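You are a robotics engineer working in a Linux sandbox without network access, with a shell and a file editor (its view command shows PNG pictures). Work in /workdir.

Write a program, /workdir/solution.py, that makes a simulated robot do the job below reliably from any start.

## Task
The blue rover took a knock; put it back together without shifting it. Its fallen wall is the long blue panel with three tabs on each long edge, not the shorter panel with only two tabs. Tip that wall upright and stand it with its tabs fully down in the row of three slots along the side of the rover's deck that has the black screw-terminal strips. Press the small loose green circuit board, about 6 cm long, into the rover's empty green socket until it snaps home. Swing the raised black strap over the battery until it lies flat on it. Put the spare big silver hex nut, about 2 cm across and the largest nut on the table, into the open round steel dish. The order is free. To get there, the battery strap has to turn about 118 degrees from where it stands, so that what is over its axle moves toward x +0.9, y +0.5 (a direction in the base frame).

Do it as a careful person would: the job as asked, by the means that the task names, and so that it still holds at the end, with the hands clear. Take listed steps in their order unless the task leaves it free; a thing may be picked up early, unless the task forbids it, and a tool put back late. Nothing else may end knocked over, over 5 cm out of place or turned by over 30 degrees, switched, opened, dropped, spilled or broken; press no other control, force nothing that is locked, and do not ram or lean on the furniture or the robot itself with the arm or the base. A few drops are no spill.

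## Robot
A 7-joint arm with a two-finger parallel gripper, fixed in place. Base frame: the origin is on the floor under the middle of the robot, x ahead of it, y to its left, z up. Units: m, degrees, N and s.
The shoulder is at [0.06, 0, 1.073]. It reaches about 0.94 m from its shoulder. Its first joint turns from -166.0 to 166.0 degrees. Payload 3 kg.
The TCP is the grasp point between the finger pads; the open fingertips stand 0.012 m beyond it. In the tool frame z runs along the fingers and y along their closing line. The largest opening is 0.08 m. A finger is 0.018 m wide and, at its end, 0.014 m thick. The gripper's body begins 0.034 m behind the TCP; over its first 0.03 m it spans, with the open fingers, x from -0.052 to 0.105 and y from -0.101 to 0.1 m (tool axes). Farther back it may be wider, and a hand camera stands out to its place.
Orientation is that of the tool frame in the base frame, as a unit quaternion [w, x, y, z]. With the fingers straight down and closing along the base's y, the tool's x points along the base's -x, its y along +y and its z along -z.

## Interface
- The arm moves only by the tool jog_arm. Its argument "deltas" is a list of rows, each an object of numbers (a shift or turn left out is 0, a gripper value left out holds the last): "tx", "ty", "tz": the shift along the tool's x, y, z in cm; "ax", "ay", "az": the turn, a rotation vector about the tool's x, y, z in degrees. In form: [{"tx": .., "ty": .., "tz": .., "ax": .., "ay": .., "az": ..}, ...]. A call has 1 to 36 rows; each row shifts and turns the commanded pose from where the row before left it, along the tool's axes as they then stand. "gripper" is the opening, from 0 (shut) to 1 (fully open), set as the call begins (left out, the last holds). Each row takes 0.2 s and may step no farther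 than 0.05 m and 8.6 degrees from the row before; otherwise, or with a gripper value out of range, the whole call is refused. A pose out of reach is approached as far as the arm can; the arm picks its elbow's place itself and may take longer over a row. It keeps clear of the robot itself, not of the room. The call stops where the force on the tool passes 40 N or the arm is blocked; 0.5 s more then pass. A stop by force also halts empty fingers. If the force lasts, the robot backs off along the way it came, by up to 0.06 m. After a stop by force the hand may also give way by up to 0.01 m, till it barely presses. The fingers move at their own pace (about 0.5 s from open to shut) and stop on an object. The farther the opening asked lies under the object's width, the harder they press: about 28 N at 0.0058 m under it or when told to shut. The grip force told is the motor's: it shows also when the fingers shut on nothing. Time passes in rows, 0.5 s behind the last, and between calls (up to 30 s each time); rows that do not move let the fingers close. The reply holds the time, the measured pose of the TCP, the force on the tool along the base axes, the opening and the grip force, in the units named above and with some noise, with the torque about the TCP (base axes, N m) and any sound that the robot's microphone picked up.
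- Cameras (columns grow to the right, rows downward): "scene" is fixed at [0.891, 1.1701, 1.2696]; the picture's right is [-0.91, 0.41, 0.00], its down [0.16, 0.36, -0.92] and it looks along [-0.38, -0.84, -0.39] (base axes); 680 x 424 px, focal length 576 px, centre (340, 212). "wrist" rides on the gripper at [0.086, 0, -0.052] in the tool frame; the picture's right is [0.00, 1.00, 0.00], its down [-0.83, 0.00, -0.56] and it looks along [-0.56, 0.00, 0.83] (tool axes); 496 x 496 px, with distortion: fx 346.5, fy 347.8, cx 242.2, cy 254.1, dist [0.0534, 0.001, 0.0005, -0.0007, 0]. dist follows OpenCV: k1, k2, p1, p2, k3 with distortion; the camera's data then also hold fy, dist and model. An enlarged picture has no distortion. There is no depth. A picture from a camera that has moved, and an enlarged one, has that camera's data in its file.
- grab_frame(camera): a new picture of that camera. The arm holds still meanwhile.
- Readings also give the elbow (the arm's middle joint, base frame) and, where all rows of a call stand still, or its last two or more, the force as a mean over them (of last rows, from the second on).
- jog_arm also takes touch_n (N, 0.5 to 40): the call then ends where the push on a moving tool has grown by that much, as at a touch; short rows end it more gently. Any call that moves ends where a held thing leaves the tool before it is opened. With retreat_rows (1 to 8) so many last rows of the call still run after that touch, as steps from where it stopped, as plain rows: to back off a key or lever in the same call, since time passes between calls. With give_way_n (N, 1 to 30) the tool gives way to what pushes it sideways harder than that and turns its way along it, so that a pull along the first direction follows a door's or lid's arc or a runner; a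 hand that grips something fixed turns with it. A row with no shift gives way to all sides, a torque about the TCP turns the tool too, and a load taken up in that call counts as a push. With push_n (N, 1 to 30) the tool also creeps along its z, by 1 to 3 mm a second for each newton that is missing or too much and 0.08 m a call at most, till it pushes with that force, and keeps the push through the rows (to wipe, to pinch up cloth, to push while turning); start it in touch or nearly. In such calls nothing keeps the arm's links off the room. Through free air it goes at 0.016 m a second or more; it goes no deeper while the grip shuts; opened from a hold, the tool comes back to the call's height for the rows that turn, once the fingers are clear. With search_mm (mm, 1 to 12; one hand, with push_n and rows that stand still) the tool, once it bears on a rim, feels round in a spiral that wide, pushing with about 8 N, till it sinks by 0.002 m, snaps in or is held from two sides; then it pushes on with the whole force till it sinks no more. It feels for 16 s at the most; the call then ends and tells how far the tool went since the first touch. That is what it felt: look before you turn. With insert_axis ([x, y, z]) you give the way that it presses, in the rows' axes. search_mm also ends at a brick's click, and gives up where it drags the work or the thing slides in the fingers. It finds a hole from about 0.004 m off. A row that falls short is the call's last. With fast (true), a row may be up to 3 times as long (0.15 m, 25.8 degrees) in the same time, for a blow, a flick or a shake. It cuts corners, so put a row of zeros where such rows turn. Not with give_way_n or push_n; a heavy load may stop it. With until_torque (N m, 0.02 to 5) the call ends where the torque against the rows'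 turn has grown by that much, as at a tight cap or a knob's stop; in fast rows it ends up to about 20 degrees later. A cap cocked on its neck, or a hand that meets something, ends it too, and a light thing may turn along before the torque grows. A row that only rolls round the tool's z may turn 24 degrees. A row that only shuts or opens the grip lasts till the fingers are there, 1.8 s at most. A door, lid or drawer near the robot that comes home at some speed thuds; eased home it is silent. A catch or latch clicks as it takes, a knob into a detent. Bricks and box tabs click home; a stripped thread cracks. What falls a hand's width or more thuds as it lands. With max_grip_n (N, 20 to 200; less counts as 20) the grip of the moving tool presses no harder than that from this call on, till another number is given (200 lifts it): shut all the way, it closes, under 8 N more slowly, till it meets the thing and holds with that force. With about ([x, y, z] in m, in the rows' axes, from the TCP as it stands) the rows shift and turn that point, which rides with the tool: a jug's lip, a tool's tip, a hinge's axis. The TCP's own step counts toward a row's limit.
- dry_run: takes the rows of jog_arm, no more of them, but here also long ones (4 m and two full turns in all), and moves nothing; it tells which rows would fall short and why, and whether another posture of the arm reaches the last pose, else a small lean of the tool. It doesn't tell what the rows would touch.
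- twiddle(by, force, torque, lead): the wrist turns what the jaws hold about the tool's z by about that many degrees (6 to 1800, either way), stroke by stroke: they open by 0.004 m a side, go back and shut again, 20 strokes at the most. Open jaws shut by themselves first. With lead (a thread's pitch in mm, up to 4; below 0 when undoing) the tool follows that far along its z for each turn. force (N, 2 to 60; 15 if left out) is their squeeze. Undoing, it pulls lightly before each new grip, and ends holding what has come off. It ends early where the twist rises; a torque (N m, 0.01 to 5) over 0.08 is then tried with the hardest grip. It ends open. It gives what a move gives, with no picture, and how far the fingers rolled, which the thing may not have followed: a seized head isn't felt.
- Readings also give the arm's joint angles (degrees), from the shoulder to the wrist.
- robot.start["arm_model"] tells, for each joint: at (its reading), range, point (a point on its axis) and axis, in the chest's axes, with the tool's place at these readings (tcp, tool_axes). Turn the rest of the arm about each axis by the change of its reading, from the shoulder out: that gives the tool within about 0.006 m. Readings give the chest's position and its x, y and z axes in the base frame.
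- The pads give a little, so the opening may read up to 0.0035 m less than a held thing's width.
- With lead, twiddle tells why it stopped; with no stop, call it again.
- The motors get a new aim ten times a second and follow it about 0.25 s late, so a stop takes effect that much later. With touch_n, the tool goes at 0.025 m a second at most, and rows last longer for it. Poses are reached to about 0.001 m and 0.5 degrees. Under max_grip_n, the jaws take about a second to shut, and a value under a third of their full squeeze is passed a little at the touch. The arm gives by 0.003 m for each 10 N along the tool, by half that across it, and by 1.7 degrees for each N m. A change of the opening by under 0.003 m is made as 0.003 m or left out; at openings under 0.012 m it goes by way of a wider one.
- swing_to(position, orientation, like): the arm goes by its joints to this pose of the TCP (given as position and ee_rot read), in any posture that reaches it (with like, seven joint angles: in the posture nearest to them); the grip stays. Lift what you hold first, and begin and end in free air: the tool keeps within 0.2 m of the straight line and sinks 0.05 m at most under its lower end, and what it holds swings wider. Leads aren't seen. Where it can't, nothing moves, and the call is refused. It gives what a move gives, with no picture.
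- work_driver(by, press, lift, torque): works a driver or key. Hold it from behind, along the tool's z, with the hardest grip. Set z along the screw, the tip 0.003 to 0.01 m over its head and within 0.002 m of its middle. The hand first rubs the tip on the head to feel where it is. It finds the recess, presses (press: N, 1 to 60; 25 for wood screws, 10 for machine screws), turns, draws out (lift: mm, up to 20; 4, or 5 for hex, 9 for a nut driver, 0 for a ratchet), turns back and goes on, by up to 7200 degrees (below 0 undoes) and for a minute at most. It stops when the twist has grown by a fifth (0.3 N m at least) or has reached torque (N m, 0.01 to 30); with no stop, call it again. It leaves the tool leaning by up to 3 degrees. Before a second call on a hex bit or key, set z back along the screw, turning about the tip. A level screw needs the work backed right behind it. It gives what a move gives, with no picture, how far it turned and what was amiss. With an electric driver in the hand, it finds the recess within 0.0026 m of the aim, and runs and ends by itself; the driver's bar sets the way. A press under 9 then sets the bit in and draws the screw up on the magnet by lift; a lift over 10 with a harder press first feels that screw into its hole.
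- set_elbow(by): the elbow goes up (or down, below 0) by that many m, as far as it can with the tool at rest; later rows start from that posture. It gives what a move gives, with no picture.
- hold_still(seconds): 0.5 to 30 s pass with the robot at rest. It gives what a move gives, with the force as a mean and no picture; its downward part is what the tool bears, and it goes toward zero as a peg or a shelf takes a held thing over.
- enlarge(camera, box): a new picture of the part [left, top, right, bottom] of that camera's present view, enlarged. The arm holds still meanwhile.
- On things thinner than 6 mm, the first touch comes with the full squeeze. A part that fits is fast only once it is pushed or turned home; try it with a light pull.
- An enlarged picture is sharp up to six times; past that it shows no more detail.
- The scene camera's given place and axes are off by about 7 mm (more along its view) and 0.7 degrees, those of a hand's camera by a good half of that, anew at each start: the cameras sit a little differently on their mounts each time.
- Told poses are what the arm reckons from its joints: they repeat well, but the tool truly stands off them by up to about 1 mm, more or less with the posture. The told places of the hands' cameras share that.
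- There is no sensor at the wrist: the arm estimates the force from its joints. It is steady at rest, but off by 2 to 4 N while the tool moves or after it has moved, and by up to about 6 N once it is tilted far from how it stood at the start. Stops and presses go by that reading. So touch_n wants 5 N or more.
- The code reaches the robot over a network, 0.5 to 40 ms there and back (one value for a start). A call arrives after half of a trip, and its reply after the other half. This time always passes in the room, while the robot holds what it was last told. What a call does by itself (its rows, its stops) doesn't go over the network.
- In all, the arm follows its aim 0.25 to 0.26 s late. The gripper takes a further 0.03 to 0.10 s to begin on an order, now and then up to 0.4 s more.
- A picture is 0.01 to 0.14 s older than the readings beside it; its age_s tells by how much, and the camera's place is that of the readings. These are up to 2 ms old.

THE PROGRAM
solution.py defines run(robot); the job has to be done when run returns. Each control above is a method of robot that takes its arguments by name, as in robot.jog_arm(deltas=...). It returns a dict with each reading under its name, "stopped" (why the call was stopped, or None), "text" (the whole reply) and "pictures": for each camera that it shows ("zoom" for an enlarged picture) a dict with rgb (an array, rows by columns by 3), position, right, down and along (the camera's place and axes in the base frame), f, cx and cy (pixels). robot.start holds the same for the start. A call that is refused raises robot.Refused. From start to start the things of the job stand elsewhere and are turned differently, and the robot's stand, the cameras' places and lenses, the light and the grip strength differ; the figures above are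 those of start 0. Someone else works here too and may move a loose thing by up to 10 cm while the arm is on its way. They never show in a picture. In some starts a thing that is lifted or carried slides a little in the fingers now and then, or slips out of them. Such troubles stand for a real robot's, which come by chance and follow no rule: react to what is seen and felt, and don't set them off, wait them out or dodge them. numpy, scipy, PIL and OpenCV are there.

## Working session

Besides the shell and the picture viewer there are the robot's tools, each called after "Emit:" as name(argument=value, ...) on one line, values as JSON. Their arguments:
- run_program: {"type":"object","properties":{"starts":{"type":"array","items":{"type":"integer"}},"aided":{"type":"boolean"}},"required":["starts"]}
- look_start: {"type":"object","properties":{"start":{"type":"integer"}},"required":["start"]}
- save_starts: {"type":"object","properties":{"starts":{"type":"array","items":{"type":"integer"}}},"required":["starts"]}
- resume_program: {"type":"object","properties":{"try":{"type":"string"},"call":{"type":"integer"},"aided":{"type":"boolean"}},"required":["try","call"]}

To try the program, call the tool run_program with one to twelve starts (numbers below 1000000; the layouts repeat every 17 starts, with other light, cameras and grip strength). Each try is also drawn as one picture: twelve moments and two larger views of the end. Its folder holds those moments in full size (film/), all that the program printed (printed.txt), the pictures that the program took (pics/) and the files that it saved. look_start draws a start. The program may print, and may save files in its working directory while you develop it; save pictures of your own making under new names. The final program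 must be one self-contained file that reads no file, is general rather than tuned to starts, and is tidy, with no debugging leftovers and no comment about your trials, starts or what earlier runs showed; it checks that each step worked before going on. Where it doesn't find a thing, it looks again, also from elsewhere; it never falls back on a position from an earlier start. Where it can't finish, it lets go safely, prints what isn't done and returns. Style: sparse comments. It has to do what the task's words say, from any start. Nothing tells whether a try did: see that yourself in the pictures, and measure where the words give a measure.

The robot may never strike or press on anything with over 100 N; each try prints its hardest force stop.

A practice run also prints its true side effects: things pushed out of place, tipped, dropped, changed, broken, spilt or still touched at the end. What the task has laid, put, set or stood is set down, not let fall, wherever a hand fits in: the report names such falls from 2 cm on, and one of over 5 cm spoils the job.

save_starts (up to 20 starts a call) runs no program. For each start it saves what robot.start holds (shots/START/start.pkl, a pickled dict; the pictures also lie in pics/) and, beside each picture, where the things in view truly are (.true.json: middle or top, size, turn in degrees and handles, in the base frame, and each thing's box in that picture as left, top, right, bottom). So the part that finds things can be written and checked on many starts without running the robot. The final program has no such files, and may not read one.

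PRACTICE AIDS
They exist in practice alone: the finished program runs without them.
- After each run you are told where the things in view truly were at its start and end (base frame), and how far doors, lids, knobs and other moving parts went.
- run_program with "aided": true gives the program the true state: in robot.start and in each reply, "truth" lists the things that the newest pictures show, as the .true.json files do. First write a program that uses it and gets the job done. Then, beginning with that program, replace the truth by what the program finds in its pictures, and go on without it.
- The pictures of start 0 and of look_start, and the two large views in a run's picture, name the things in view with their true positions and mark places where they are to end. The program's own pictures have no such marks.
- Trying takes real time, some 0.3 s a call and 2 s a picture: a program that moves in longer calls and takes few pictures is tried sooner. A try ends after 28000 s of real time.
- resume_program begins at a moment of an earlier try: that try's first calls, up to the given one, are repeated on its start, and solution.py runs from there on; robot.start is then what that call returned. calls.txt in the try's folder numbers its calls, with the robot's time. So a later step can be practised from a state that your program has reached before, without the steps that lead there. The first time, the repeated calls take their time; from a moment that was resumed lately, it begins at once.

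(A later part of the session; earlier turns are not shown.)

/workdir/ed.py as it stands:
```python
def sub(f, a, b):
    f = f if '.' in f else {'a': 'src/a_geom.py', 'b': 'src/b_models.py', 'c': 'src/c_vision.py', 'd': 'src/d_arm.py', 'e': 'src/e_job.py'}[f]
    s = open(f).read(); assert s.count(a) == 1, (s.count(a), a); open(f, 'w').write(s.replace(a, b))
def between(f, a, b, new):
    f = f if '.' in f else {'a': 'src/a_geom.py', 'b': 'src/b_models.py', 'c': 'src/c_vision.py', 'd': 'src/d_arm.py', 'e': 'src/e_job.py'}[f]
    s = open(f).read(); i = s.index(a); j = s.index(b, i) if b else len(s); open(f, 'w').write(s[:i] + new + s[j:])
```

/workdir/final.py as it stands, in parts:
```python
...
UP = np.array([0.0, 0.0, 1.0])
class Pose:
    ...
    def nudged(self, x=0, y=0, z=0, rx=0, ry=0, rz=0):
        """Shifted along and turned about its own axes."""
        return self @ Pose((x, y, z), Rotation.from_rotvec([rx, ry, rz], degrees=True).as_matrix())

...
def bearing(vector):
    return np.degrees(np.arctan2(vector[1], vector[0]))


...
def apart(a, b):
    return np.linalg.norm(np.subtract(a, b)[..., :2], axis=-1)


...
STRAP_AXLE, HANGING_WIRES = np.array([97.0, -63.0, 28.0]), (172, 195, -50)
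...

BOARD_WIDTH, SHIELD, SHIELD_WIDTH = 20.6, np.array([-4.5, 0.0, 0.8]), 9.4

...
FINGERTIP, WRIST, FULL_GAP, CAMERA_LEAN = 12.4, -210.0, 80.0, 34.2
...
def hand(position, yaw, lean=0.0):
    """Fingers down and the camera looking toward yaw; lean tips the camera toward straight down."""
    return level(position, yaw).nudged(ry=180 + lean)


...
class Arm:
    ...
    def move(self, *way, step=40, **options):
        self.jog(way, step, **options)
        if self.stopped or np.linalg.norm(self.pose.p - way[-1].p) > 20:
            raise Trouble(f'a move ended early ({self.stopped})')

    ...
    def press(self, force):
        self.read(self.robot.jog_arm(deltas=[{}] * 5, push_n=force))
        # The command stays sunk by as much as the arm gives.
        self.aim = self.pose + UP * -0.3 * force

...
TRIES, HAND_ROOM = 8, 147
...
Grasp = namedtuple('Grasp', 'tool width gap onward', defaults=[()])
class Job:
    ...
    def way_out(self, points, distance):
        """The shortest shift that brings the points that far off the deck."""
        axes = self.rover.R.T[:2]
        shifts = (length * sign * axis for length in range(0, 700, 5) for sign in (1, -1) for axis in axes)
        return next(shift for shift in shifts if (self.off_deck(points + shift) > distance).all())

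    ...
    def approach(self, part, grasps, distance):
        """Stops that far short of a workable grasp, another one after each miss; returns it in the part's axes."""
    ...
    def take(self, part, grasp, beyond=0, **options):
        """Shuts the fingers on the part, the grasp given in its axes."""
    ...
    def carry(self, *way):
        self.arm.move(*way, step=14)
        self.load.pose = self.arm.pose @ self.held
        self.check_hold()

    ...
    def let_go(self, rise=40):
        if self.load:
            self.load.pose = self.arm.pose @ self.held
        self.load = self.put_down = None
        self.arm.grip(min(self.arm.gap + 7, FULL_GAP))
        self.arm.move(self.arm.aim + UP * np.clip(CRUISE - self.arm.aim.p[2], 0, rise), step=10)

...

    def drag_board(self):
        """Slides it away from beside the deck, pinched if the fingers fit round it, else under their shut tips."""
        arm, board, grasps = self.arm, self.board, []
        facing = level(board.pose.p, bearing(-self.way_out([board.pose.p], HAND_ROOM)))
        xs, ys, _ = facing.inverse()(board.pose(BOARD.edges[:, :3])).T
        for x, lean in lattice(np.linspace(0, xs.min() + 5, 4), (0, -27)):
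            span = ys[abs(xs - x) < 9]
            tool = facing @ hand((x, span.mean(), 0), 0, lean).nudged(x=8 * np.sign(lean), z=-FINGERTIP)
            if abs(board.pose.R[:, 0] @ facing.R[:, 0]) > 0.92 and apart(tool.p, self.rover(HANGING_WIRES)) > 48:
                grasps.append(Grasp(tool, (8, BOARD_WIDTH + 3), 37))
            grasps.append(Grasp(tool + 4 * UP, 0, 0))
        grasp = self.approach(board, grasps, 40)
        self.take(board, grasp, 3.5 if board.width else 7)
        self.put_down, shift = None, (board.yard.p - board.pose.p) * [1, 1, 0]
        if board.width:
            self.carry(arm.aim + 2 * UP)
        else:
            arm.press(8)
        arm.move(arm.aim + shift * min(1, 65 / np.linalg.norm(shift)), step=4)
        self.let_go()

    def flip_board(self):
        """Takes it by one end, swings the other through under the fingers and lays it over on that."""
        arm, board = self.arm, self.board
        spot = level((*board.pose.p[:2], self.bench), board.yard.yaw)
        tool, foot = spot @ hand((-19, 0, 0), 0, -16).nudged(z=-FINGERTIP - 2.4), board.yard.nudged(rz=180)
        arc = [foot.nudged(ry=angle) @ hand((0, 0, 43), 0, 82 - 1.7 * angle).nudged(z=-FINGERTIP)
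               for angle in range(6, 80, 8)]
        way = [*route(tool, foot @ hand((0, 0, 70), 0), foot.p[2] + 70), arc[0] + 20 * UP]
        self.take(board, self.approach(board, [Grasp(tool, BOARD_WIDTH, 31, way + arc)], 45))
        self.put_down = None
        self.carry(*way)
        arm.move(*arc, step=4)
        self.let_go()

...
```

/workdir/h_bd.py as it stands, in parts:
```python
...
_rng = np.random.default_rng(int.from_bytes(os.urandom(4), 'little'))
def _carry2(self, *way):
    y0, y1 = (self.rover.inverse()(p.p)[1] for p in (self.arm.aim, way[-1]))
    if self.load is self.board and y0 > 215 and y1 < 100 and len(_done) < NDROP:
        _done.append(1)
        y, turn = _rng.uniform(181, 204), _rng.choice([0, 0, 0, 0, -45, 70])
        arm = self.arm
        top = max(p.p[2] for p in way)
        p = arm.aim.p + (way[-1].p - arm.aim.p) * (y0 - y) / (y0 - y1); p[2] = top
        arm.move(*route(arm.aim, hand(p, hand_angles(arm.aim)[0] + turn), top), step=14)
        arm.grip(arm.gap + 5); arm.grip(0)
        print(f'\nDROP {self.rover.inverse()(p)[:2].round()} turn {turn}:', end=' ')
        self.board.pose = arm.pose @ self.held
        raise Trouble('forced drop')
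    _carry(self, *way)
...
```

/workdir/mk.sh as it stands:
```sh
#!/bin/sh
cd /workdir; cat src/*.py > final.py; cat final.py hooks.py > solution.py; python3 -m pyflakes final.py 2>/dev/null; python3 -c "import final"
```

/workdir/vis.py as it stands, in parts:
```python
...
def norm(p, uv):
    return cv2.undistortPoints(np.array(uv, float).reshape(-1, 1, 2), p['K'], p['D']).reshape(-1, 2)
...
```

Emit:
run_program(starts=[310,306,303,305,301,302])

```text
start 310: the program ran to its end; ended at 635 s after 839 calls; force stops 1, the hardest at 40 N; side effects: module tipped; picture: runs/065_start310/film.png
truly, at the start (base frame, m): slotted wall panel middle [0.269, 0.447, 0.746], turned -60.0 degrees; far deck slots top [0.508, 0.211, 0.812], turned 120.0 degrees; rover chassis middle [0.574, 0.358, 0.805], turned 120.0 degrees; battery strap middle [0.61, 0.198, 0.88], turned to 120.0 degrees (shut -3.0, open 170.0); nut middle [0.403, 0.544, 0.744], turned 135.0 degrees; steel parts dish middle [0.324, 0.622, 0.752], turned 137.0 degrees; motor nut middle [0.573, 0.17, 0.827], turned 120.0 degrees; motor nut middle [0.595, 0.183, 0.827], turned 120.0 degrees; motor nut middle [0.587, 0.143, 0.827], turned 120.0 degrees; rover battery middle [0.636, 0.236, 0.839], turned 120.0 degrees; motor nut middle [0.611, 0.155, 0.827], turned 120.0 degrees; drive wheel middle [0.555, 0.142, 0.778], turned to 0.0 degrees (shut 0.0, open 360.0); timber stand middle [0.63, 0.251, 0.776], turned 120.0 degrees; controller module middle [0.446, 0.474, 0.742], turned 135.0 degrees; motor nut middle [0.708, 0.245, 0.827], turned 120.0 degrees; motor nut middle [0.724, 0.218, 0.827], turned 120.0 degrees
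truly, at the end (base frame, m): slotted wall panel middle [0.269, 0.447, 0.746], turned -60.0 degrees; far deck slots top [0.508, 0.211, 0.812], turned 120.0 degrees; rover chassis middle [0.574, 0.358, 0.805], turned 120.0 degrees; battery strap middle [0.61, 0.198, 0.88], turned to 120.0 degrees (shut -3.0, open 170.0); nut middle [0.327, 0.622, 0.751], turned 125.0 degrees; steel parts dish middle [0.324, 0.622, 0.752], turned 137.0 degrees; battery power lead middle [0.737, 0.089, 0.799]; battery return lead middle [0.746, 0.095, 0.796]; start button middle [0.774, -0.057, 0.788], slid to -0.0 (shut 0.0, open 0.002); charger mode switch middle [0.804, -0.087, 0.789], slid to 0.0 (shut 0.0, open 0.01); balance wire middle [0.701, 0.089, 0.798]; balance wire middle [0.698, 0.088, 0.798]; balance wire middle [0.696, 0.086, 0.799]; main switch middle [0.916, 0.081, 0.774], slid to 0.0 (shut 0.0, open 0.01); balance wire middle [0.693, 0.085, 0.798]; charge current dial middle [0.834, -0.115, 0.793], turned to 0.0 degrees (shut 0.0, open 180.0)
truly, parts that move: battery strap turns from -3 (shut) to 170 (open) degrees: 120 at the start, 120 to 120 on the way, 120 at the end; drive wheel turns from 0 (shut) to 360 (open) degrees: 0 at the start, 0 to 0 on the way, 0 at the end; test button slides from 0 (shut) to 1 (open) mm: -0 at the start, -0 to -0 on the way, -0 at the end; brass wool slides from 0 (shut) to 11 (open) mm: -0 at the start, -0 to -0 on the way, -0 at the end; work lamp switch slides from 0 (shut) to 8 (open) mm: 8 at the start, 8 to 8 on the way, 8 at the end; glue gun switch slides from 0 (shut) to 8 (open) mm: 0 at the start, 0 to 0 on the way, 0 at the end; glue gun trigger slides from 0 (shut) to 8 (open) mm: -0 at the start, -0 to -0 on the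 way, -0 at the end; reverse switch slides from 0 (shut) to 3 (open) mm: 0 at the start, 0 to 0 on the way, 0 at the end
T:the nut has left its place; lay_(81,260,1 y-75) 
DROP [115. 185.] turn 0: drag(118,183,1 y118 up) [press lean-27] drag(107,208,1 y118 up) [press lean-0] fetc(30,233,92 y-28) T:the board is not in the fing; fetc(93,260,1 y121 up) T:the board was not found; T:the board was not found; 
RESULT None

start 306: the program ran to its end; ended at 408 s after 445 calls; force stops 0; side effects: module tipped; picture: runs/065_start306/film.png
truly, at the start (base frame, m): slotted wall panel middle [0.269, 0.518, 0.746], turned -60.0 degrees; far deck slots top [0.508, 0.282, 0.812], turned 120.0 degrees; rover chassis middle [0.574, 0.429, 0.805], turned 120.0 degrees; battery strap middle [0.61, 0.269, 0.88], turned to 120.0 degrees (shut -3.0, open 170.0); nut middle [0.403, 0.615, 0.744], turned 135.0 degrees; steel parts dish middle [0.322, 0.7, 0.752], turned -138.0 degrees; work lamp switch middle [0.113, 0.585, 0.774], slid to 0.008 (shut 0.0, open 0.008); work lamp plug middle [-0.002, 0.712, 0.782], turned 135.0 degrees; work lamp cord middle [0.077, 0.701, 0.754]; alcohol pad tin middle [0.184, 0.721, 0.749], turned 135.0 degrees
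truly, at the end (base frame, m): slotted wall panel middle [0.269, 0.518, 0.746], turned -60.0 degrees; far deck slots top [0.508, 0.282, 0.812], turned 120.0 degrees; rover chassis middle [0.574, 0.429, 0.805], turned 120.0 degrees; battery strap middle [0.61, 0.269, 0.88], turned to 120.0 degrees (shut -3.0, open 170.0); nut middle [0.323, 0.698, 0.751], turned 135.0 degrees; steel parts dish middle [0.322, 0.7, 0.752], turned -138.0 degrees; battery return lead middle [0.746, 0.166, 0.796]; battery power lead middle [0.737, 0.16, 0.799]; main switch middle [0.916, 0.152, 0.774], slid to 0.0 (shut 0.0, open 0.01); start button middle [0.774, 0.013, 0.788], slid to -0.0 (shut 0.0, open 0.002); balance wire middle [0.701, 0.16, 0.798]; charger mode switch middle [0.804, -0.016, 0.789], slid to 0.0 (shut 0.0, open 0.01); balance wire middle [0.698, 0.158, 0.798]; cell button middle [0.893, 0.066, 0.759], slid to -0.0 (shut 0.0, open 0.002); balance wire middle [0.696, 0.157, 0.799]; balance wire middle [0.693, 0.156, 0.798]
truly, parts that move: battery strap turns from -3 (shut) to 170 (open) degrees: 120 at the start, 120 to 120 on the way, 120 at the end; work lamp switch slides from 0 (shut) to 8 (open) mm: 8 at the start, 8 to 8 on the way, 8 at the end; drive wheel turns from 0 (shut) to 360 (open) degrees: 0 at the start, 0 to 0 on the way, 0 at the end; test button slides from 0 (shut) to 1 (open) mm: -0 at the start, -0 to -0 on the way, -0 at the end; brass wool slides from 0 (shut) to 11 (open) mm: -0 at the start, -0 to -0 on the way, -0 at the end; reverse switch slides from 0 (shut) to 3 (open) mm: 0 at the start, 0 to 0 on the way, 0 at the end; light switch slides from 0 (shut) to 3 (open) mm: 0 at the start, 0 to 0 on the way, 0 at the end; glue gun trigger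 slides from 0 (shut) to 8 (open) mm: -0 at the start, -0 to -0 on the way, -0 at the end
lay_(82,259,1 y-75) 
DROP [114. 184.] turn 70: drag(113,182,1 y-7) [press lean-27] drag(111,188,1 y-7) [press lean-27] drag(107,206,1 y-9) [press lean-0] T:the board was not found; T:the board was not found; 
RESULT None

start 303: the program ran to its end; ended at 823 s after 808 calls; force stops 0; side effects: module tipped; module was dropped, not set down; picture: runs/065_start303/film.png
truly, at the start (base frame, m): slotted wall panel middle [0.198, 0.518, 0.746], turned -60.0 degrees; rover chassis middle [0.504, 0.429, 0.805], turned 120.0 degrees; battery strap middle [0.54, 0.269, 0.88], turned to 120.0 degrees (shut -3.0, open 170.0); nut middle [0.332, 0.615, 0.744], turned 135.0 degrees; steel parts dish middle [0.332, 0.728, 0.752], turned 135.0 degrees; balance board middle [0.59, 0.032, 0.744], turned 135.0 degrees; balance board lead middle [0.624, 0.003, 0.746]; balance wire middle [0.622, 0.156, 0.798]; balance wire middle [0.625, 0.157, 0.799]; start button middle [0.704, 0.013, 0.788], slid to -0.0 (shut 0.0, open 0.002); balance wire middle [0.627, 0.158, 0.798]; balance wire middle [0.63, 0.16, 0.798]; charger mode switch middle [0.733, -0.016, 0.789], slid to 0.0 (shut 0.0, open 0.01); battery power lead middle [0.666, 0.16, 0.799]; battery return lead middle [0.675, 0.166, 0.796]; battery charger middle [0.721, -0.035, 0.762], turned 135.0 degrees
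truly, at the end (base frame, m): slotted wall panel middle [0.198, 0.518, 0.746], turned -60.0 degrees; rover chassis middle [0.504, 0.429, 0.805], turned 120.0 degrees; battery strap middle [0.54, 0.269, 0.88], turned to 120.0 degrees (shut -3.0, open 170.0); nut middle [0.333, 0.728, 0.751], turned 134.0 degrees; steel parts dish middle [0.332, 0.728, 0.752], turned 135.0 degrees; main switch middle [0.845, 0.152, 0.774], slid to 0.0 (shut 0.0, open 0.01); battery return lead middle [0.675, 0.166, 0.796]; battery power lead middle [0.666, 0.16, 0.799]; switch box middle [0.831, 0.166, 0.755], turned 135.0 degrees; cell button middle [0.822, 0.066, 0.759], slid to -0.0 (shut 0.0, open 0.002); balance wire middle [0.63, 0.16, 0.798]; balance wire middle [0.627, 0.158, 0.798]; start button middle [0.704, 0.013, 0.788], slid to -0.0 (shut 0.0, open 0.002); balance wire middle [0.625, 0.157, 0.799]; balance wire middle [0.622, 0.156, 0.798]; motor nut middle [0.653, 0.289, 0.827], turned 120.0 degrees
truly, parts that move: battery strap turns from -3 (shut) to 170 (open) degrees: 120 at the start, 120 to 120 on the way, 120 at the end; start button slides from 0 (shut) to 2 (open) mm: -0 at the start, -0 to -0 on the way, -0 at the end; charger mode switch slides from 0 (shut) to 10 (open) mm: 0 at the start, 0 to 0 on the way, 0 at the end; drive wheel turns from 0 (shut) to 360 (open) degrees: 0 at the start, 0 to 0 on the way, 0 at the end; test button slides from 0 (shut) to 1 (open) mm: -0 at the start, -0 to -0 on the way, -0 at the end; brass wool slides from 0 (shut) to 11 (open) mm: -0 at the start, -0 to -0 on the way, -0 at the end; work lamp switch slides from 0 (shut) to 8 (open) mm: 8 at the start, 8 to 8 on the way, 8 at the end; glue gun switch slides from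 0 (shut) to 8 (open) mm: 0 at the start, 0 to 0 on the way, 0 at the end
lay_(80,259,1 y-75) 
DROP [115. 184.] turn 70: drag(114,184,2 y-5) [press lean-27] drag(113,185,1 y-6) [press lean-27] drag(112,188,1 y-6) [press lean-27] drag(109,199,1 y-7) [press lean-27] drag(107,206,1 y-8) [press lean-0] drag(104,221,1 y-8) [press lean-0] drag(100,240,1 y-8) [press lean-0] lay_(94,266,1 y7) T:( 12: the held thing left th; lay_(95,266,1 y7) 
DROP [122. 194.] turn 0: drag(123,195,1 y5) [press lean-27] drag(121,199,1 y5) [press lean-27] drag(116,210,1 y4) [press lean-0] drag(109,227,1 y4) [press lean-0] drag(103,247,1 y5) [press lean-0] T:the board was not found; T:the board was not found; 
RESULT None

start 305: the program ran to its end; ended at 388 s after 340 calls; force stops 0; side effects: module was dropped, not set down; picture: runs/065_start305/film.png
truly, at the start (base frame, m): slotted wall panel middle [0.198, 0.518, 0.746], turned -60.0 degrees; far deck slots top [0.438, 0.282, 0.812], turned 120.0 degrees; rover chassis middle [0.504, 0.429, 0.805], turned 120.0 degrees; battery strap middle [0.54, 0.269, 0.88], turned to 120.0 degrees (shut -3.0, open 170.0); nut middle [0.332, 0.615, 0.744], turned 135.0 degrees; steel parts dish middle [0.332, 0.728, 0.752], turned 135.0 degrees; controller module middle [0.375, 0.544, 0.742], turned 135.0 degrees; motor nut middle [0.524, 0.254, 0.827], turned 120.0 degrees; rover battery middle [0.565, 0.307, 0.839], turned 120.0 degrees
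truly, at the end (base frame, m): slotted wall panel middle [0.198, 0.518, 0.746], turned -60.0 degrees; rover chassis middle [0.504, 0.429, 0.805], turned 120.0 degrees; battery strap middle [0.54, 0.269, 0.88], turned to 120.1 degrees (shut -3.0, open 170.0); nut middle [0.332, 0.727, 0.751], turned 135.0 degrees; steel parts dish middle [0.332, 0.728, 0.752], turned 135.0 degrees; controller module middle [0.57, 0.411, 0.849], turned 120.0 degrees; reverse switch middle [0.517, 0.39, 0.837], slid to 0.0 (shut 0.0, open 0.003); caster nut middle [0.531, 0.425, 0.827], turned 120.0 degrees; light switch middle [0.514, 0.388, 0.837], slid to 0.0 (shut 0.0, open 0.003); test button middle [0.506, 0.404, 0.835], slid to -0.0 (shut 0.0, open 0.001); caster nut middle [0.482, 0.397, 0.827], turned 120.0 degrees; rover battery middle [0.565, 0.307, 0.839], turned 120.0 degrees; motor nut middle [0.661, 0.329, 0.827], turned 120.0 degrees; timber stand middle [0.559, 0.321, 0.776], turned 120.0 degrees; motor nut middle [0.524, 0.254, 0.827], turned 120.0 degrees; drive wheel middle [0.693, 0.33, 0.778], turned to 0.0 degrees (shut 0.0, open 360.0)
truly, parts that move: battery strap turns from -3 (shut) to 170 (open) degrees: 120 at the start, 120 to 120.1 on the way, 120.1 at the end; drive wheel turns from 0 (shut) to 360 (open) degrees: 0 at the start, 0 to 0 on the way, 0 at the end; test button slides from 0 (shut) to 1 (open) mm: -0 at the start, -0 to -0 on the way, -0 at the end; brass wool slides from 0 (shut) to 11 (open) mm: -0 at the start, -0 to -0 on the way, -0 at the end; work lamp switch slides from 0 (shut) to 8 (open) mm: 8 at the start, 8 to 8 on the way, 8 at the end; glue gun trigger slides from 0 (shut) to 8 (open) mm: -0 at the start, -0 to -0 on the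 way, -0 at the end; glue gun switch slides from 0 (shut) to 8 (open) mm: 0 at the start, 0 to 0 on the way, 0 at the end; reverse switch slides from 0 (shut) to 3 (open) mm: 0 at the start, 0 to 0 on the way, 0 at the end
lay_(80,259,1 y-75) 
DROP [109. 196.] turn 0: drag(109,196,1 y-75) [pinch lean-0] T:( 7: the held thing left the; drag(98,206,1 y-90) [pinch lean-0] lay_(85,268,1 y-90) 
DROP [116. 192.] turn 0: drag(116,193,1 y-90) [pinch lean-0] lay_(93,252,1 y-90) T:( 15: the held thing left th; lay_(105,221,1 y-86) 
RESULT None

start 301: the program ran to its end; ended at 373 s after 331 calls; force stops 0; side effects: module was dropped, not set down; picture: runs/065_start301/film.png
truly, at the start (base frame, m): slotted wall panel middle [0.198, 0.447, 0.746], turned -60.0 degrees; far deck slots top [0.438, 0.211, 0.812], turned 120.0 degrees; rover chassis middle [0.504, 0.358, 0.805], turned 120.0 degrees; battery strap middle [0.54, 0.198, 0.88], turned to 120.0 degrees (shut -3.0, open 170.0); nut middle [0.332, 0.544, 0.744], turned 135.0 degrees; steel parts dish middle [0.332, 0.658, 0.752], turned 135.0 degrees; motor nut middle [0.503, 0.17, 0.827], turned 120.0 degrees; motor nut middle [0.524, 0.183, 0.827], turned 120.0 degrees; rover battery middle [0.565, 0.236, 0.839], turned 120.0 degrees; motor nut middle [0.517, 0.143, 0.827], turned 120.0 degrees; motor nut middle [0.54, 0.155, 0.827], turned 120.0 degrees; drive wheel middle [0.484, 0.142, 0.778], turned to 0.0 degrees (shut 0.0, open 360.0); timber stand middle [0.559, 0.251, 0.776], turned 120.0 degrees; motor nut middle [0.637, 0.245, 0.827], turned 120.0 degrees; motor nut middle [0.653, 0.218, 0.827], turned 120.0 degrees; motor nut middle [0.661, 0.258, 0.827], turned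 120.0 degrees
truly, at the end (base frame, m): slotted wall panel middle [0.198, 0.447, 0.746], turned -60.0 degrees; far deck slots top [0.438, 0.211, 0.812], turned 120.0 degrees; rover chassis middle [0.504, 0.358, 0.805], turned 120.0 degrees; battery strap middle [0.54, 0.199, 0.88], turned to 120.2 degrees (shut -3.0, open 170.0); nut middle [0.332, 0.659, 0.751], turned 135.0 degrees; steel parts dish middle [0.332, 0.658, 0.752], turned 135.0 degrees; controller module middle [0.57, 0.341, 0.849], turned 120.0 degrees; reverse switch middle [0.517, 0.319, 0.837], slid to 0.0 (shut 0.0, open 0.003); caster nut middle [0.531, 0.354, 0.827], turned 120.0 degrees; light switch middle [0.514, 0.317, 0.837], slid to 0.0 (shut 0.0, open 0.003); test button middle [0.506, 0.333, 0.835], slid to -0.0 (shut 0.0, open 0.001); caster nut middle [0.482, 0.326, 0.827], turned 120.0 degrees; rover battery middle [0.565, 0.236, 0.839], turned 120.0 degrees; motor nut middle [0.661, 0.258, 0.827], turned 120.0 degrees; timber stand middle [0.56, 0.251, 0.776], turned 120.0 degrees; motor nut middle [0.524, 0.183, 0.827], turned 120.0 degrees
truly, parts that move: battery strap turns from -3 (shut) to 170 (open) degrees: 120 at the start, 120 to 120.2 on the way, 120.2 at the end; drive wheel turns from 0 (shut) to 360 (open) degrees: 0 at the start, 0 to 0 on the way, 0 at the end; test button slides from 0 (shut) to 1 (open) mm: -0 at the start, -0 to -0 on the way, -0 at the end; work lamp switch slides from 0 (shut) to 8 (open) mm: 8 at the start, 8 to 8 on the way, 8 at the end; brass wool slides from 0 (shut) to 11 (open) mm: -0 at the start, -0 to -0 on the way, -0 at the end; reverse switch slides from 0 (shut) to 3 (open) mm: 0 at the start, 0 to 0 on the way, 0 at the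 end; light switch slides from 0 (shut) to 3 (open) mm: 0 at the start, 0 to 0 on the way, 0 at the end; glue gun trigger slides from 0 (shut) to 8 (open) mm: -0 at the start, -0 to -0 on the way, -0 at the end
lay_(79,258,1 y-75) 
DROP [108. 196.] turn 0: drag(107,196,1 y-75) [pinch lean-0] lay_(83,255,1 y-91) 
DROP [113. 188.] turn 0: drag(113,188,1 y-92) [pinch lean-27] lay_(92,249,1 y-91) 
DROP [112. 202.] turn 0: drag(110,201,1 y-91) [pinch lean-0] lay_(89,262,1 y-90) 
RESULT None

start 302: the program ran to its end; ended at 955 s after 1274 calls; force stops 1, the hardest at 40 N; side effects: module tipped; module was dropped, not set down; picture: runs/065_start302/film.png
truly, at the start (base frame, m): slotted wall panel middle [0.269, 0.518, 0.746], turned -60.0 degrees; far deck slots top [0.508, 0.282, 0.812], turned 120.0 degrees; rover chassis middle [0.574, 0.429, 0.805], turned 120.0 degrees; battery strap middle [0.61, 0.269, 0.88], turned to 120.0 degrees (shut -3.0, open 170.0); nut middle [0.403, 0.615, 0.744], turned 135.0 degrees; steel parts dish middle [0.403, 0.728, 0.752], turned 135.0 degrees; motor nut middle [0.573, 0.241, 0.827], turned 120.0 degrees; motor nut middle [0.595, 0.254, 0.827], turned 120.0 degrees; motor nut middle [0.587, 0.214, 0.827], turned 120.0 degrees; rover battery middle [0.636, 0.307, 0.839], turned 120.0 degrees; motor nut middle [0.611, 0.226, 0.827], turned 120.0 degrees; controller module middle [0.446, 0.544, 0.742], turned 135.0 degrees; drive wheel middle [0.555, 0.212, 0.778], turned to 0.0 degrees (shut 0.0, open 360.0)
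truly, at the end (base frame, m): slotted wall panel middle [0.269, 0.518, 0.746], turned -60.0 degrees; far deck slots top [0.508, 0.282, 0.812], turned 120.0 degrees; rover chassis middle [0.574, 0.429, 0.805], turned 120.0 degrees; battery strap middle [0.61, 0.269, 0.88], turned to 120.0 degrees (shut -3.0, open 170.0); nut middle [0.403, 0.726, 0.751], turned 125.0 degrees; steel parts dish middle [0.403, 0.728, 0.752], turned 135.0 degrees; battery return lead middle [0.746, 0.166, 0.796]; battery power lead middle [0.737, 0.16, 0.799]; main switch middle [0.916, 0.152, 0.774], slid to 0.0 (shut 0.0, open 0.01); balance wire middle [0.701, 0.16, 0.798]; start button middle [0.774, 0.013, 0.788], slid to -0.0 (shut 0.0, open 0.002); balance wire middle [0.698, 0.158, 0.798]; balance wire middle [0.696, 0.157, 0.799]; cell button middle [0.893, 0.066, 0.759], slid to -0.0 (shut 0.0, open 0.002); switch box middle [0.902, 0.166, 0.755], turned 135.0 degrees; balance wire middle [0.693, 0.156, 0.798]
truly, parts that move: battery strap turns from -3 (shut) to 170 (open) degrees: 120 at the start, 120 to 120 on the way, 120 at the end; drive wheel turns from 0 (shut) to 360 (open) degrees: 0 at the start, 0 to 0 on the way, 0 at the end; test button slides from 0 (shut) to 1 (open) mm: -0 at the start, -0 to -0 on the way, -0 at the end; brass wool slides from 0 (shut) to 11 (open) mm: -0 at the start, -0 to -0 on the way, -0 at the end; glue gun switch slides from 0 (shut) to 8 (open) mm: 0 at the start, 0 to 0 on the way, 0 at the end; glue gun trigger slides from 0 (shut) to 8 (open) mm: -0 at the start, -0 to -0 on the way, -0 at the end; reverse switch slides from 0 (shut) to 3 (open) mm: 0 at the start, 0 to 0 on the way, 0 at the end; light switch slides from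 0 (shut) to 3 (open) mm: 0 at the start, 0 to 0 on the way, 0 at the end
lay_(78,258,1 y-75) 
DROP [111. 191.] turn 0: drag(108,191,1 y-91) [pinch lean-0] lay_(88,253,1 y-90) 
DROP [117. 187.] turn 0: drag(117,185,1 y-90) [pinch lean-27] lay_(92,247,1 y-90) 
DROP [116. 187.] turn 0: drag(115,184,1 y73 up) [pinch lean-27] T:the board is not in the fing; drag(131,178,1 y87 up) [press lean-27] drag(129,180,1 y86 up) [press lean-27] drag(125,186,1 y83 up) [press lean-27] drag(119,196,1 y82 up) [pinch lean-0] fetc(96,255,1 y91 up) flip(66,287,1 y-0 up) T:( 24: the held thing left th; T:the board was not found; T:the board was not found; 
RESULT None
```

```bash
cd /workdir; python3 - <<'EOF'
import cv2, glob, numpy as np
ims=[]
for s in (310,306,303,302):
    fs=sorted(glob.glob(f'runs/065_start{s}/film/*'))
    im=cv2.imread(fs[-1])[150:400,200:640]
    im=cv2.resize(im,None,fx=1.7,fy=1.7,interpolation=cv2.INTER_CUBIC); cv2.putText(im,str(s),(5,20),0,0.7,(0,0,255),2); ims.append(im)
cv2.imwrite('v/m.png',np.vstack([np.hstack(ims[:2]),np.hstack(ims[2:])]))
EOF
for s in 306 303 310; do echo == $s; grep -n "press (8\|!!\|trace_board\|grip (7" runs/065_start$s/trace.txt | tail -12 | cut -c1-200; done; grep -B2 '!!.*passed' runs/065_start302/trace.txt | cut -c1-250
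```

```text
== 306
45:v21 grip (7.00) at [512.6 495.4 890.1] j52,-5 F[-0.2 -0.2  0.7] gap 5.9 
48:v28 trace_board True <[-136.94  -66.28 -107.23] z[-0.02  0.    1.  ] yaw83.38>
53:v29 press (8,) at [509.5 499.5 757. ] j81,-35 F[-2.6 -0.7  8.9] gap 0.0 
54:v29 grip (7.00) at [464.  539.5 755. ] j89,-40 F[ 0.  -0.8  0.3] gap 5.9 
58:v36 trace_board True <[-142.44  -67.89 -107.25] z[-0.02  0.    1.  ] yaw82.87>
63:v37 press (8,) at [509.4 501.5 758.7] j84,-39 F[-2.5 -0.1  8.2] gap 0.0 
64:v37 grip (7.00) at [461.6 544.7 754.7] j87,-38 F[ 0.6 -1.9 -1.6] gap 5.9 
68:v44 trace_board True <[-160.76  -72.12 -107.95] z[-0.03  0.01  1.  ] yaw81.41>
73:v45 press (8,) at [490.1 518.  756.1] j74,-27 F[-2.  -3.2  7.9] gap 0.0 
74:v45 grip (7.00) at [441.  559.4 752.1] j79,-26 F[ 0.2 -1.6 -0.3] gap 5.9 
78:v117 trace_board False <[-221.96  -93.5  -112.1 ] z[0. 0. 1.] yaw81.36>
99:v204 trace_board False <[-221.96  -93.5  -112.1 ] z[0. 0. 1.] yaw81.36>
== 303
175:v121 grip (7.00) at [390.1 546.9 755.3] j102,-46 F[ 1.7 -1.3 -1.7] gap 5.9 
180:v128 trace_board True <[-164.5   -63.28 -107.44] z[-0.03 -0.    1.  ] yaw93.99>
185:v129 press (8,) at [427.4 522.3 756.3] j63,-8 F[-1.4 -2.9  9.3] gap 0.0 
186:v129 grip (7.00) at [373.6 558.9 753.1] j75,-14 F[ 0.2 -1.4  0.4] gap 5.9 
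190:v136 trace_board True <[-182.13  -69.63 -107.76] z[-0.02 -0.01  1.  ] yaw94.35>
195:v137 press (8,) at [416.7 533.  756.2] j71,-15 F[-1.2 -3.6  7.6] gap 0.0 
196:v137 grip (7.00) at [362.6 568.3 753.3] j76,-14 F[ 1.7 -1.2 -0.4] gap 5.9 
200:v144 trace_board True <[-201.24  -75.59 -107.74] z[-0.03 -0.01  1.  ] yaw95.14>
205:v145 press (8,) at [402.4 546.9 756.5] j72,-15 F[-2.7 -1.9  8.4] gap 0.0 
206:v145 grip (7.00) at [360.2 570.1 752.6] j79,-17 F[0.6 0.6 0.8] gap 5.9 
210:v217 trace_board False <[-242.88  -99.31 -112.1 ] z[0. 0. 1.] yaw95.17>
223:v300 trace_board False <[-242.88  -99.31 -112.1 ] z[0. 0. 1.] yaw95.17>
== 310
66:v101 press (8,) at [510.7 430.3 758.9] j84,-39 F[-2.3  0.1  8.3] gap 0.0 
67:v101 grip (7.00) at [460.3 469.9 754.7] j94,-43 F[ 1.1 -2.8 -0.5] gap 6.1 
72:v173 trace_board False <[-196.45  -84.73 -112.4 ] z[-0.  0. -1.] yaw-151.67>
78:v175 press (8,) at [487.4 449.4 756.4] j50,-4 F[-2.  -3.3  7.9] gap 0.0 
79:v175 grip (7.00) at [441.2 490.2 756.3] j59,-6 F[ 0.6 -1.4 -0.4] gap 6.1 
83:v251 trace_board True <[-187.93 -149.4   -17.08] z[-0.05 -0.71  0.71] yaw62.30>
90:v251 grip (7.00) at [415.  427.5 839. ] j68,-17 F[ 1.5 -0.8  0.4] gap 6.1 
93:v323 trace_board False <[-188.51 -149.1   -17.08] z[-0.05 -0.71  0.71] yaw62.30>
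106:  !! None stopped in row 10: the force on the tool passed its limit at 40 N (the readings are from after the stop); the commanded pose is now the measured one at [430.3 501.4 766.7] j82,-28 F[-0.8
108:v331 grip (7.70) at [430.3 501.2 766.7] j81,-28 F[ 0.7 -1.8 -1.2] gap 7.6 
114:v403 trace_board False <[-244.41 -118.3   -93.83] z[-0.    0.01 -1.  ] yaw90.26>
131:v487 trace_board False <[-244.41 -118.3   -93.83] z[-0.    0.01 -1.  ] yaw90.26>
v137 locate board <[515.9  498.54 740.57] z[0. 0. 1.] yaw102.70> rel [115.41 183.87 -84.2 ]
v137 feel_to True err [-0.09  0.39 -0.12] [ 0.12 -0.04 -0.22] at [515.2 505.3 755.4] j83,-39 F[0.3 0.7 1.7] gap 37.0 row 32: the force on the tool chan
  !! None stopped in row 1: the force on the tool passed its limit at 40 N (the readings are from after the stop); the commanded pose is now the measured one at [511.4 503.9 767.3] j84,-40 F[-2.7 -3.   9.8] gap 1.1 row 1: the force on the tool passe
```

View /workdir/v/m.png

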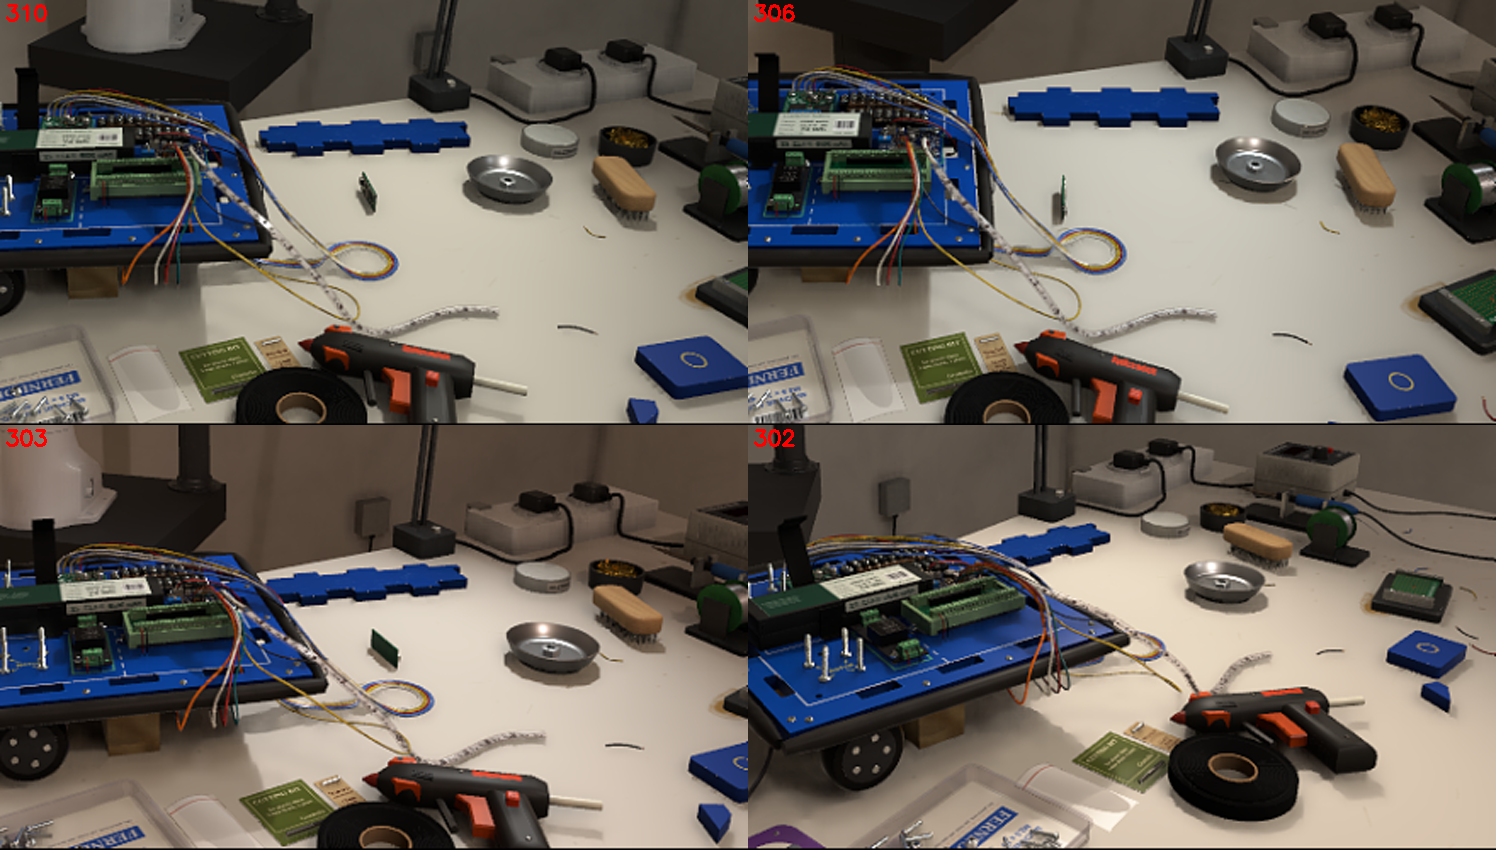

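```bash
cd /workdir; python3 - <<'EOF'
from ed import sub, between
between('e', '    def drag_board(self):', '    def flip_board(self):', '''    def drag_board(self):
        """Slides it away from beside the deck, pinched if the fingers fit round it, else under their shut tips."""
        arm, board = self.arm, self.board
        yaw, xs = bearing(-self.way_out([board.pose.p], HAND_ROOM)), (0, 11, -11, 21, -21)

        def tool(x, lean):
            return hand(board.pose((x, 0, 0)) + 2 * UP, yaw, lean).nudged(x=8 * np.sign(lean), z=-FINGERTIP)

        grasps = [Grasp(tool(x, lean), 0, 0) for x in xs for lean in (0, -27)]
        for turn, width, holds in ((0, BOARD_WIDTH, xs), (90, BOARD_LENGTH, [0])):
            square = abs(np.cos(np.radians(board.pose.yaw + turn - yaw))) > 0.92
            if square and apart(board.pose.p, self.rover(HANGING_WIRES)) > 38 + width / 2:
                grasps[:0] = [Grasp(tool(x, lean), width, width + 16) for lean in (0, -27) for x in holds]
        self.take(board, self.approach(board, grasps, 40), 5.5, give_way_n=5)
        self.put_down, shift = None, (board.yard.p - board.pose.p) * [1, 1, 0]
        if board.width:
            self.carry(arm.aim + 2 * UP)
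        else:
            arm.press(8)
        arm.move(arm.aim + shift * min(1, 65 / np.linalg.norm(shift)), step=4)
        self.let_go()

''')
sub('b', "BOARD_WIDTH, SHIELD, SHIELD_WIDTH = 20.6, np.array([-4.5, 0.0, 0.8]), 9.4", "BOARD_LENGTH, BOARD_WIDTH = 52.6, 20.6\nSHIELD, SHIELD_WIDTH = np.array([-4.5, 0.0, 0.8]), 9.4")
sub('h_bd.py', "_rng.uniform(181, 204), _rng.choice([0, 0, 0, 0, -45, 70])", "_rng.uniform(186, 210), _rng.choice([0, 30, -45, 50, -70, 75])")
EOF
./mk.sh; cat final.py hooks.py h_bd.py > solution.py; awk 'length > 120' final.py
```

```text
(no output)
```

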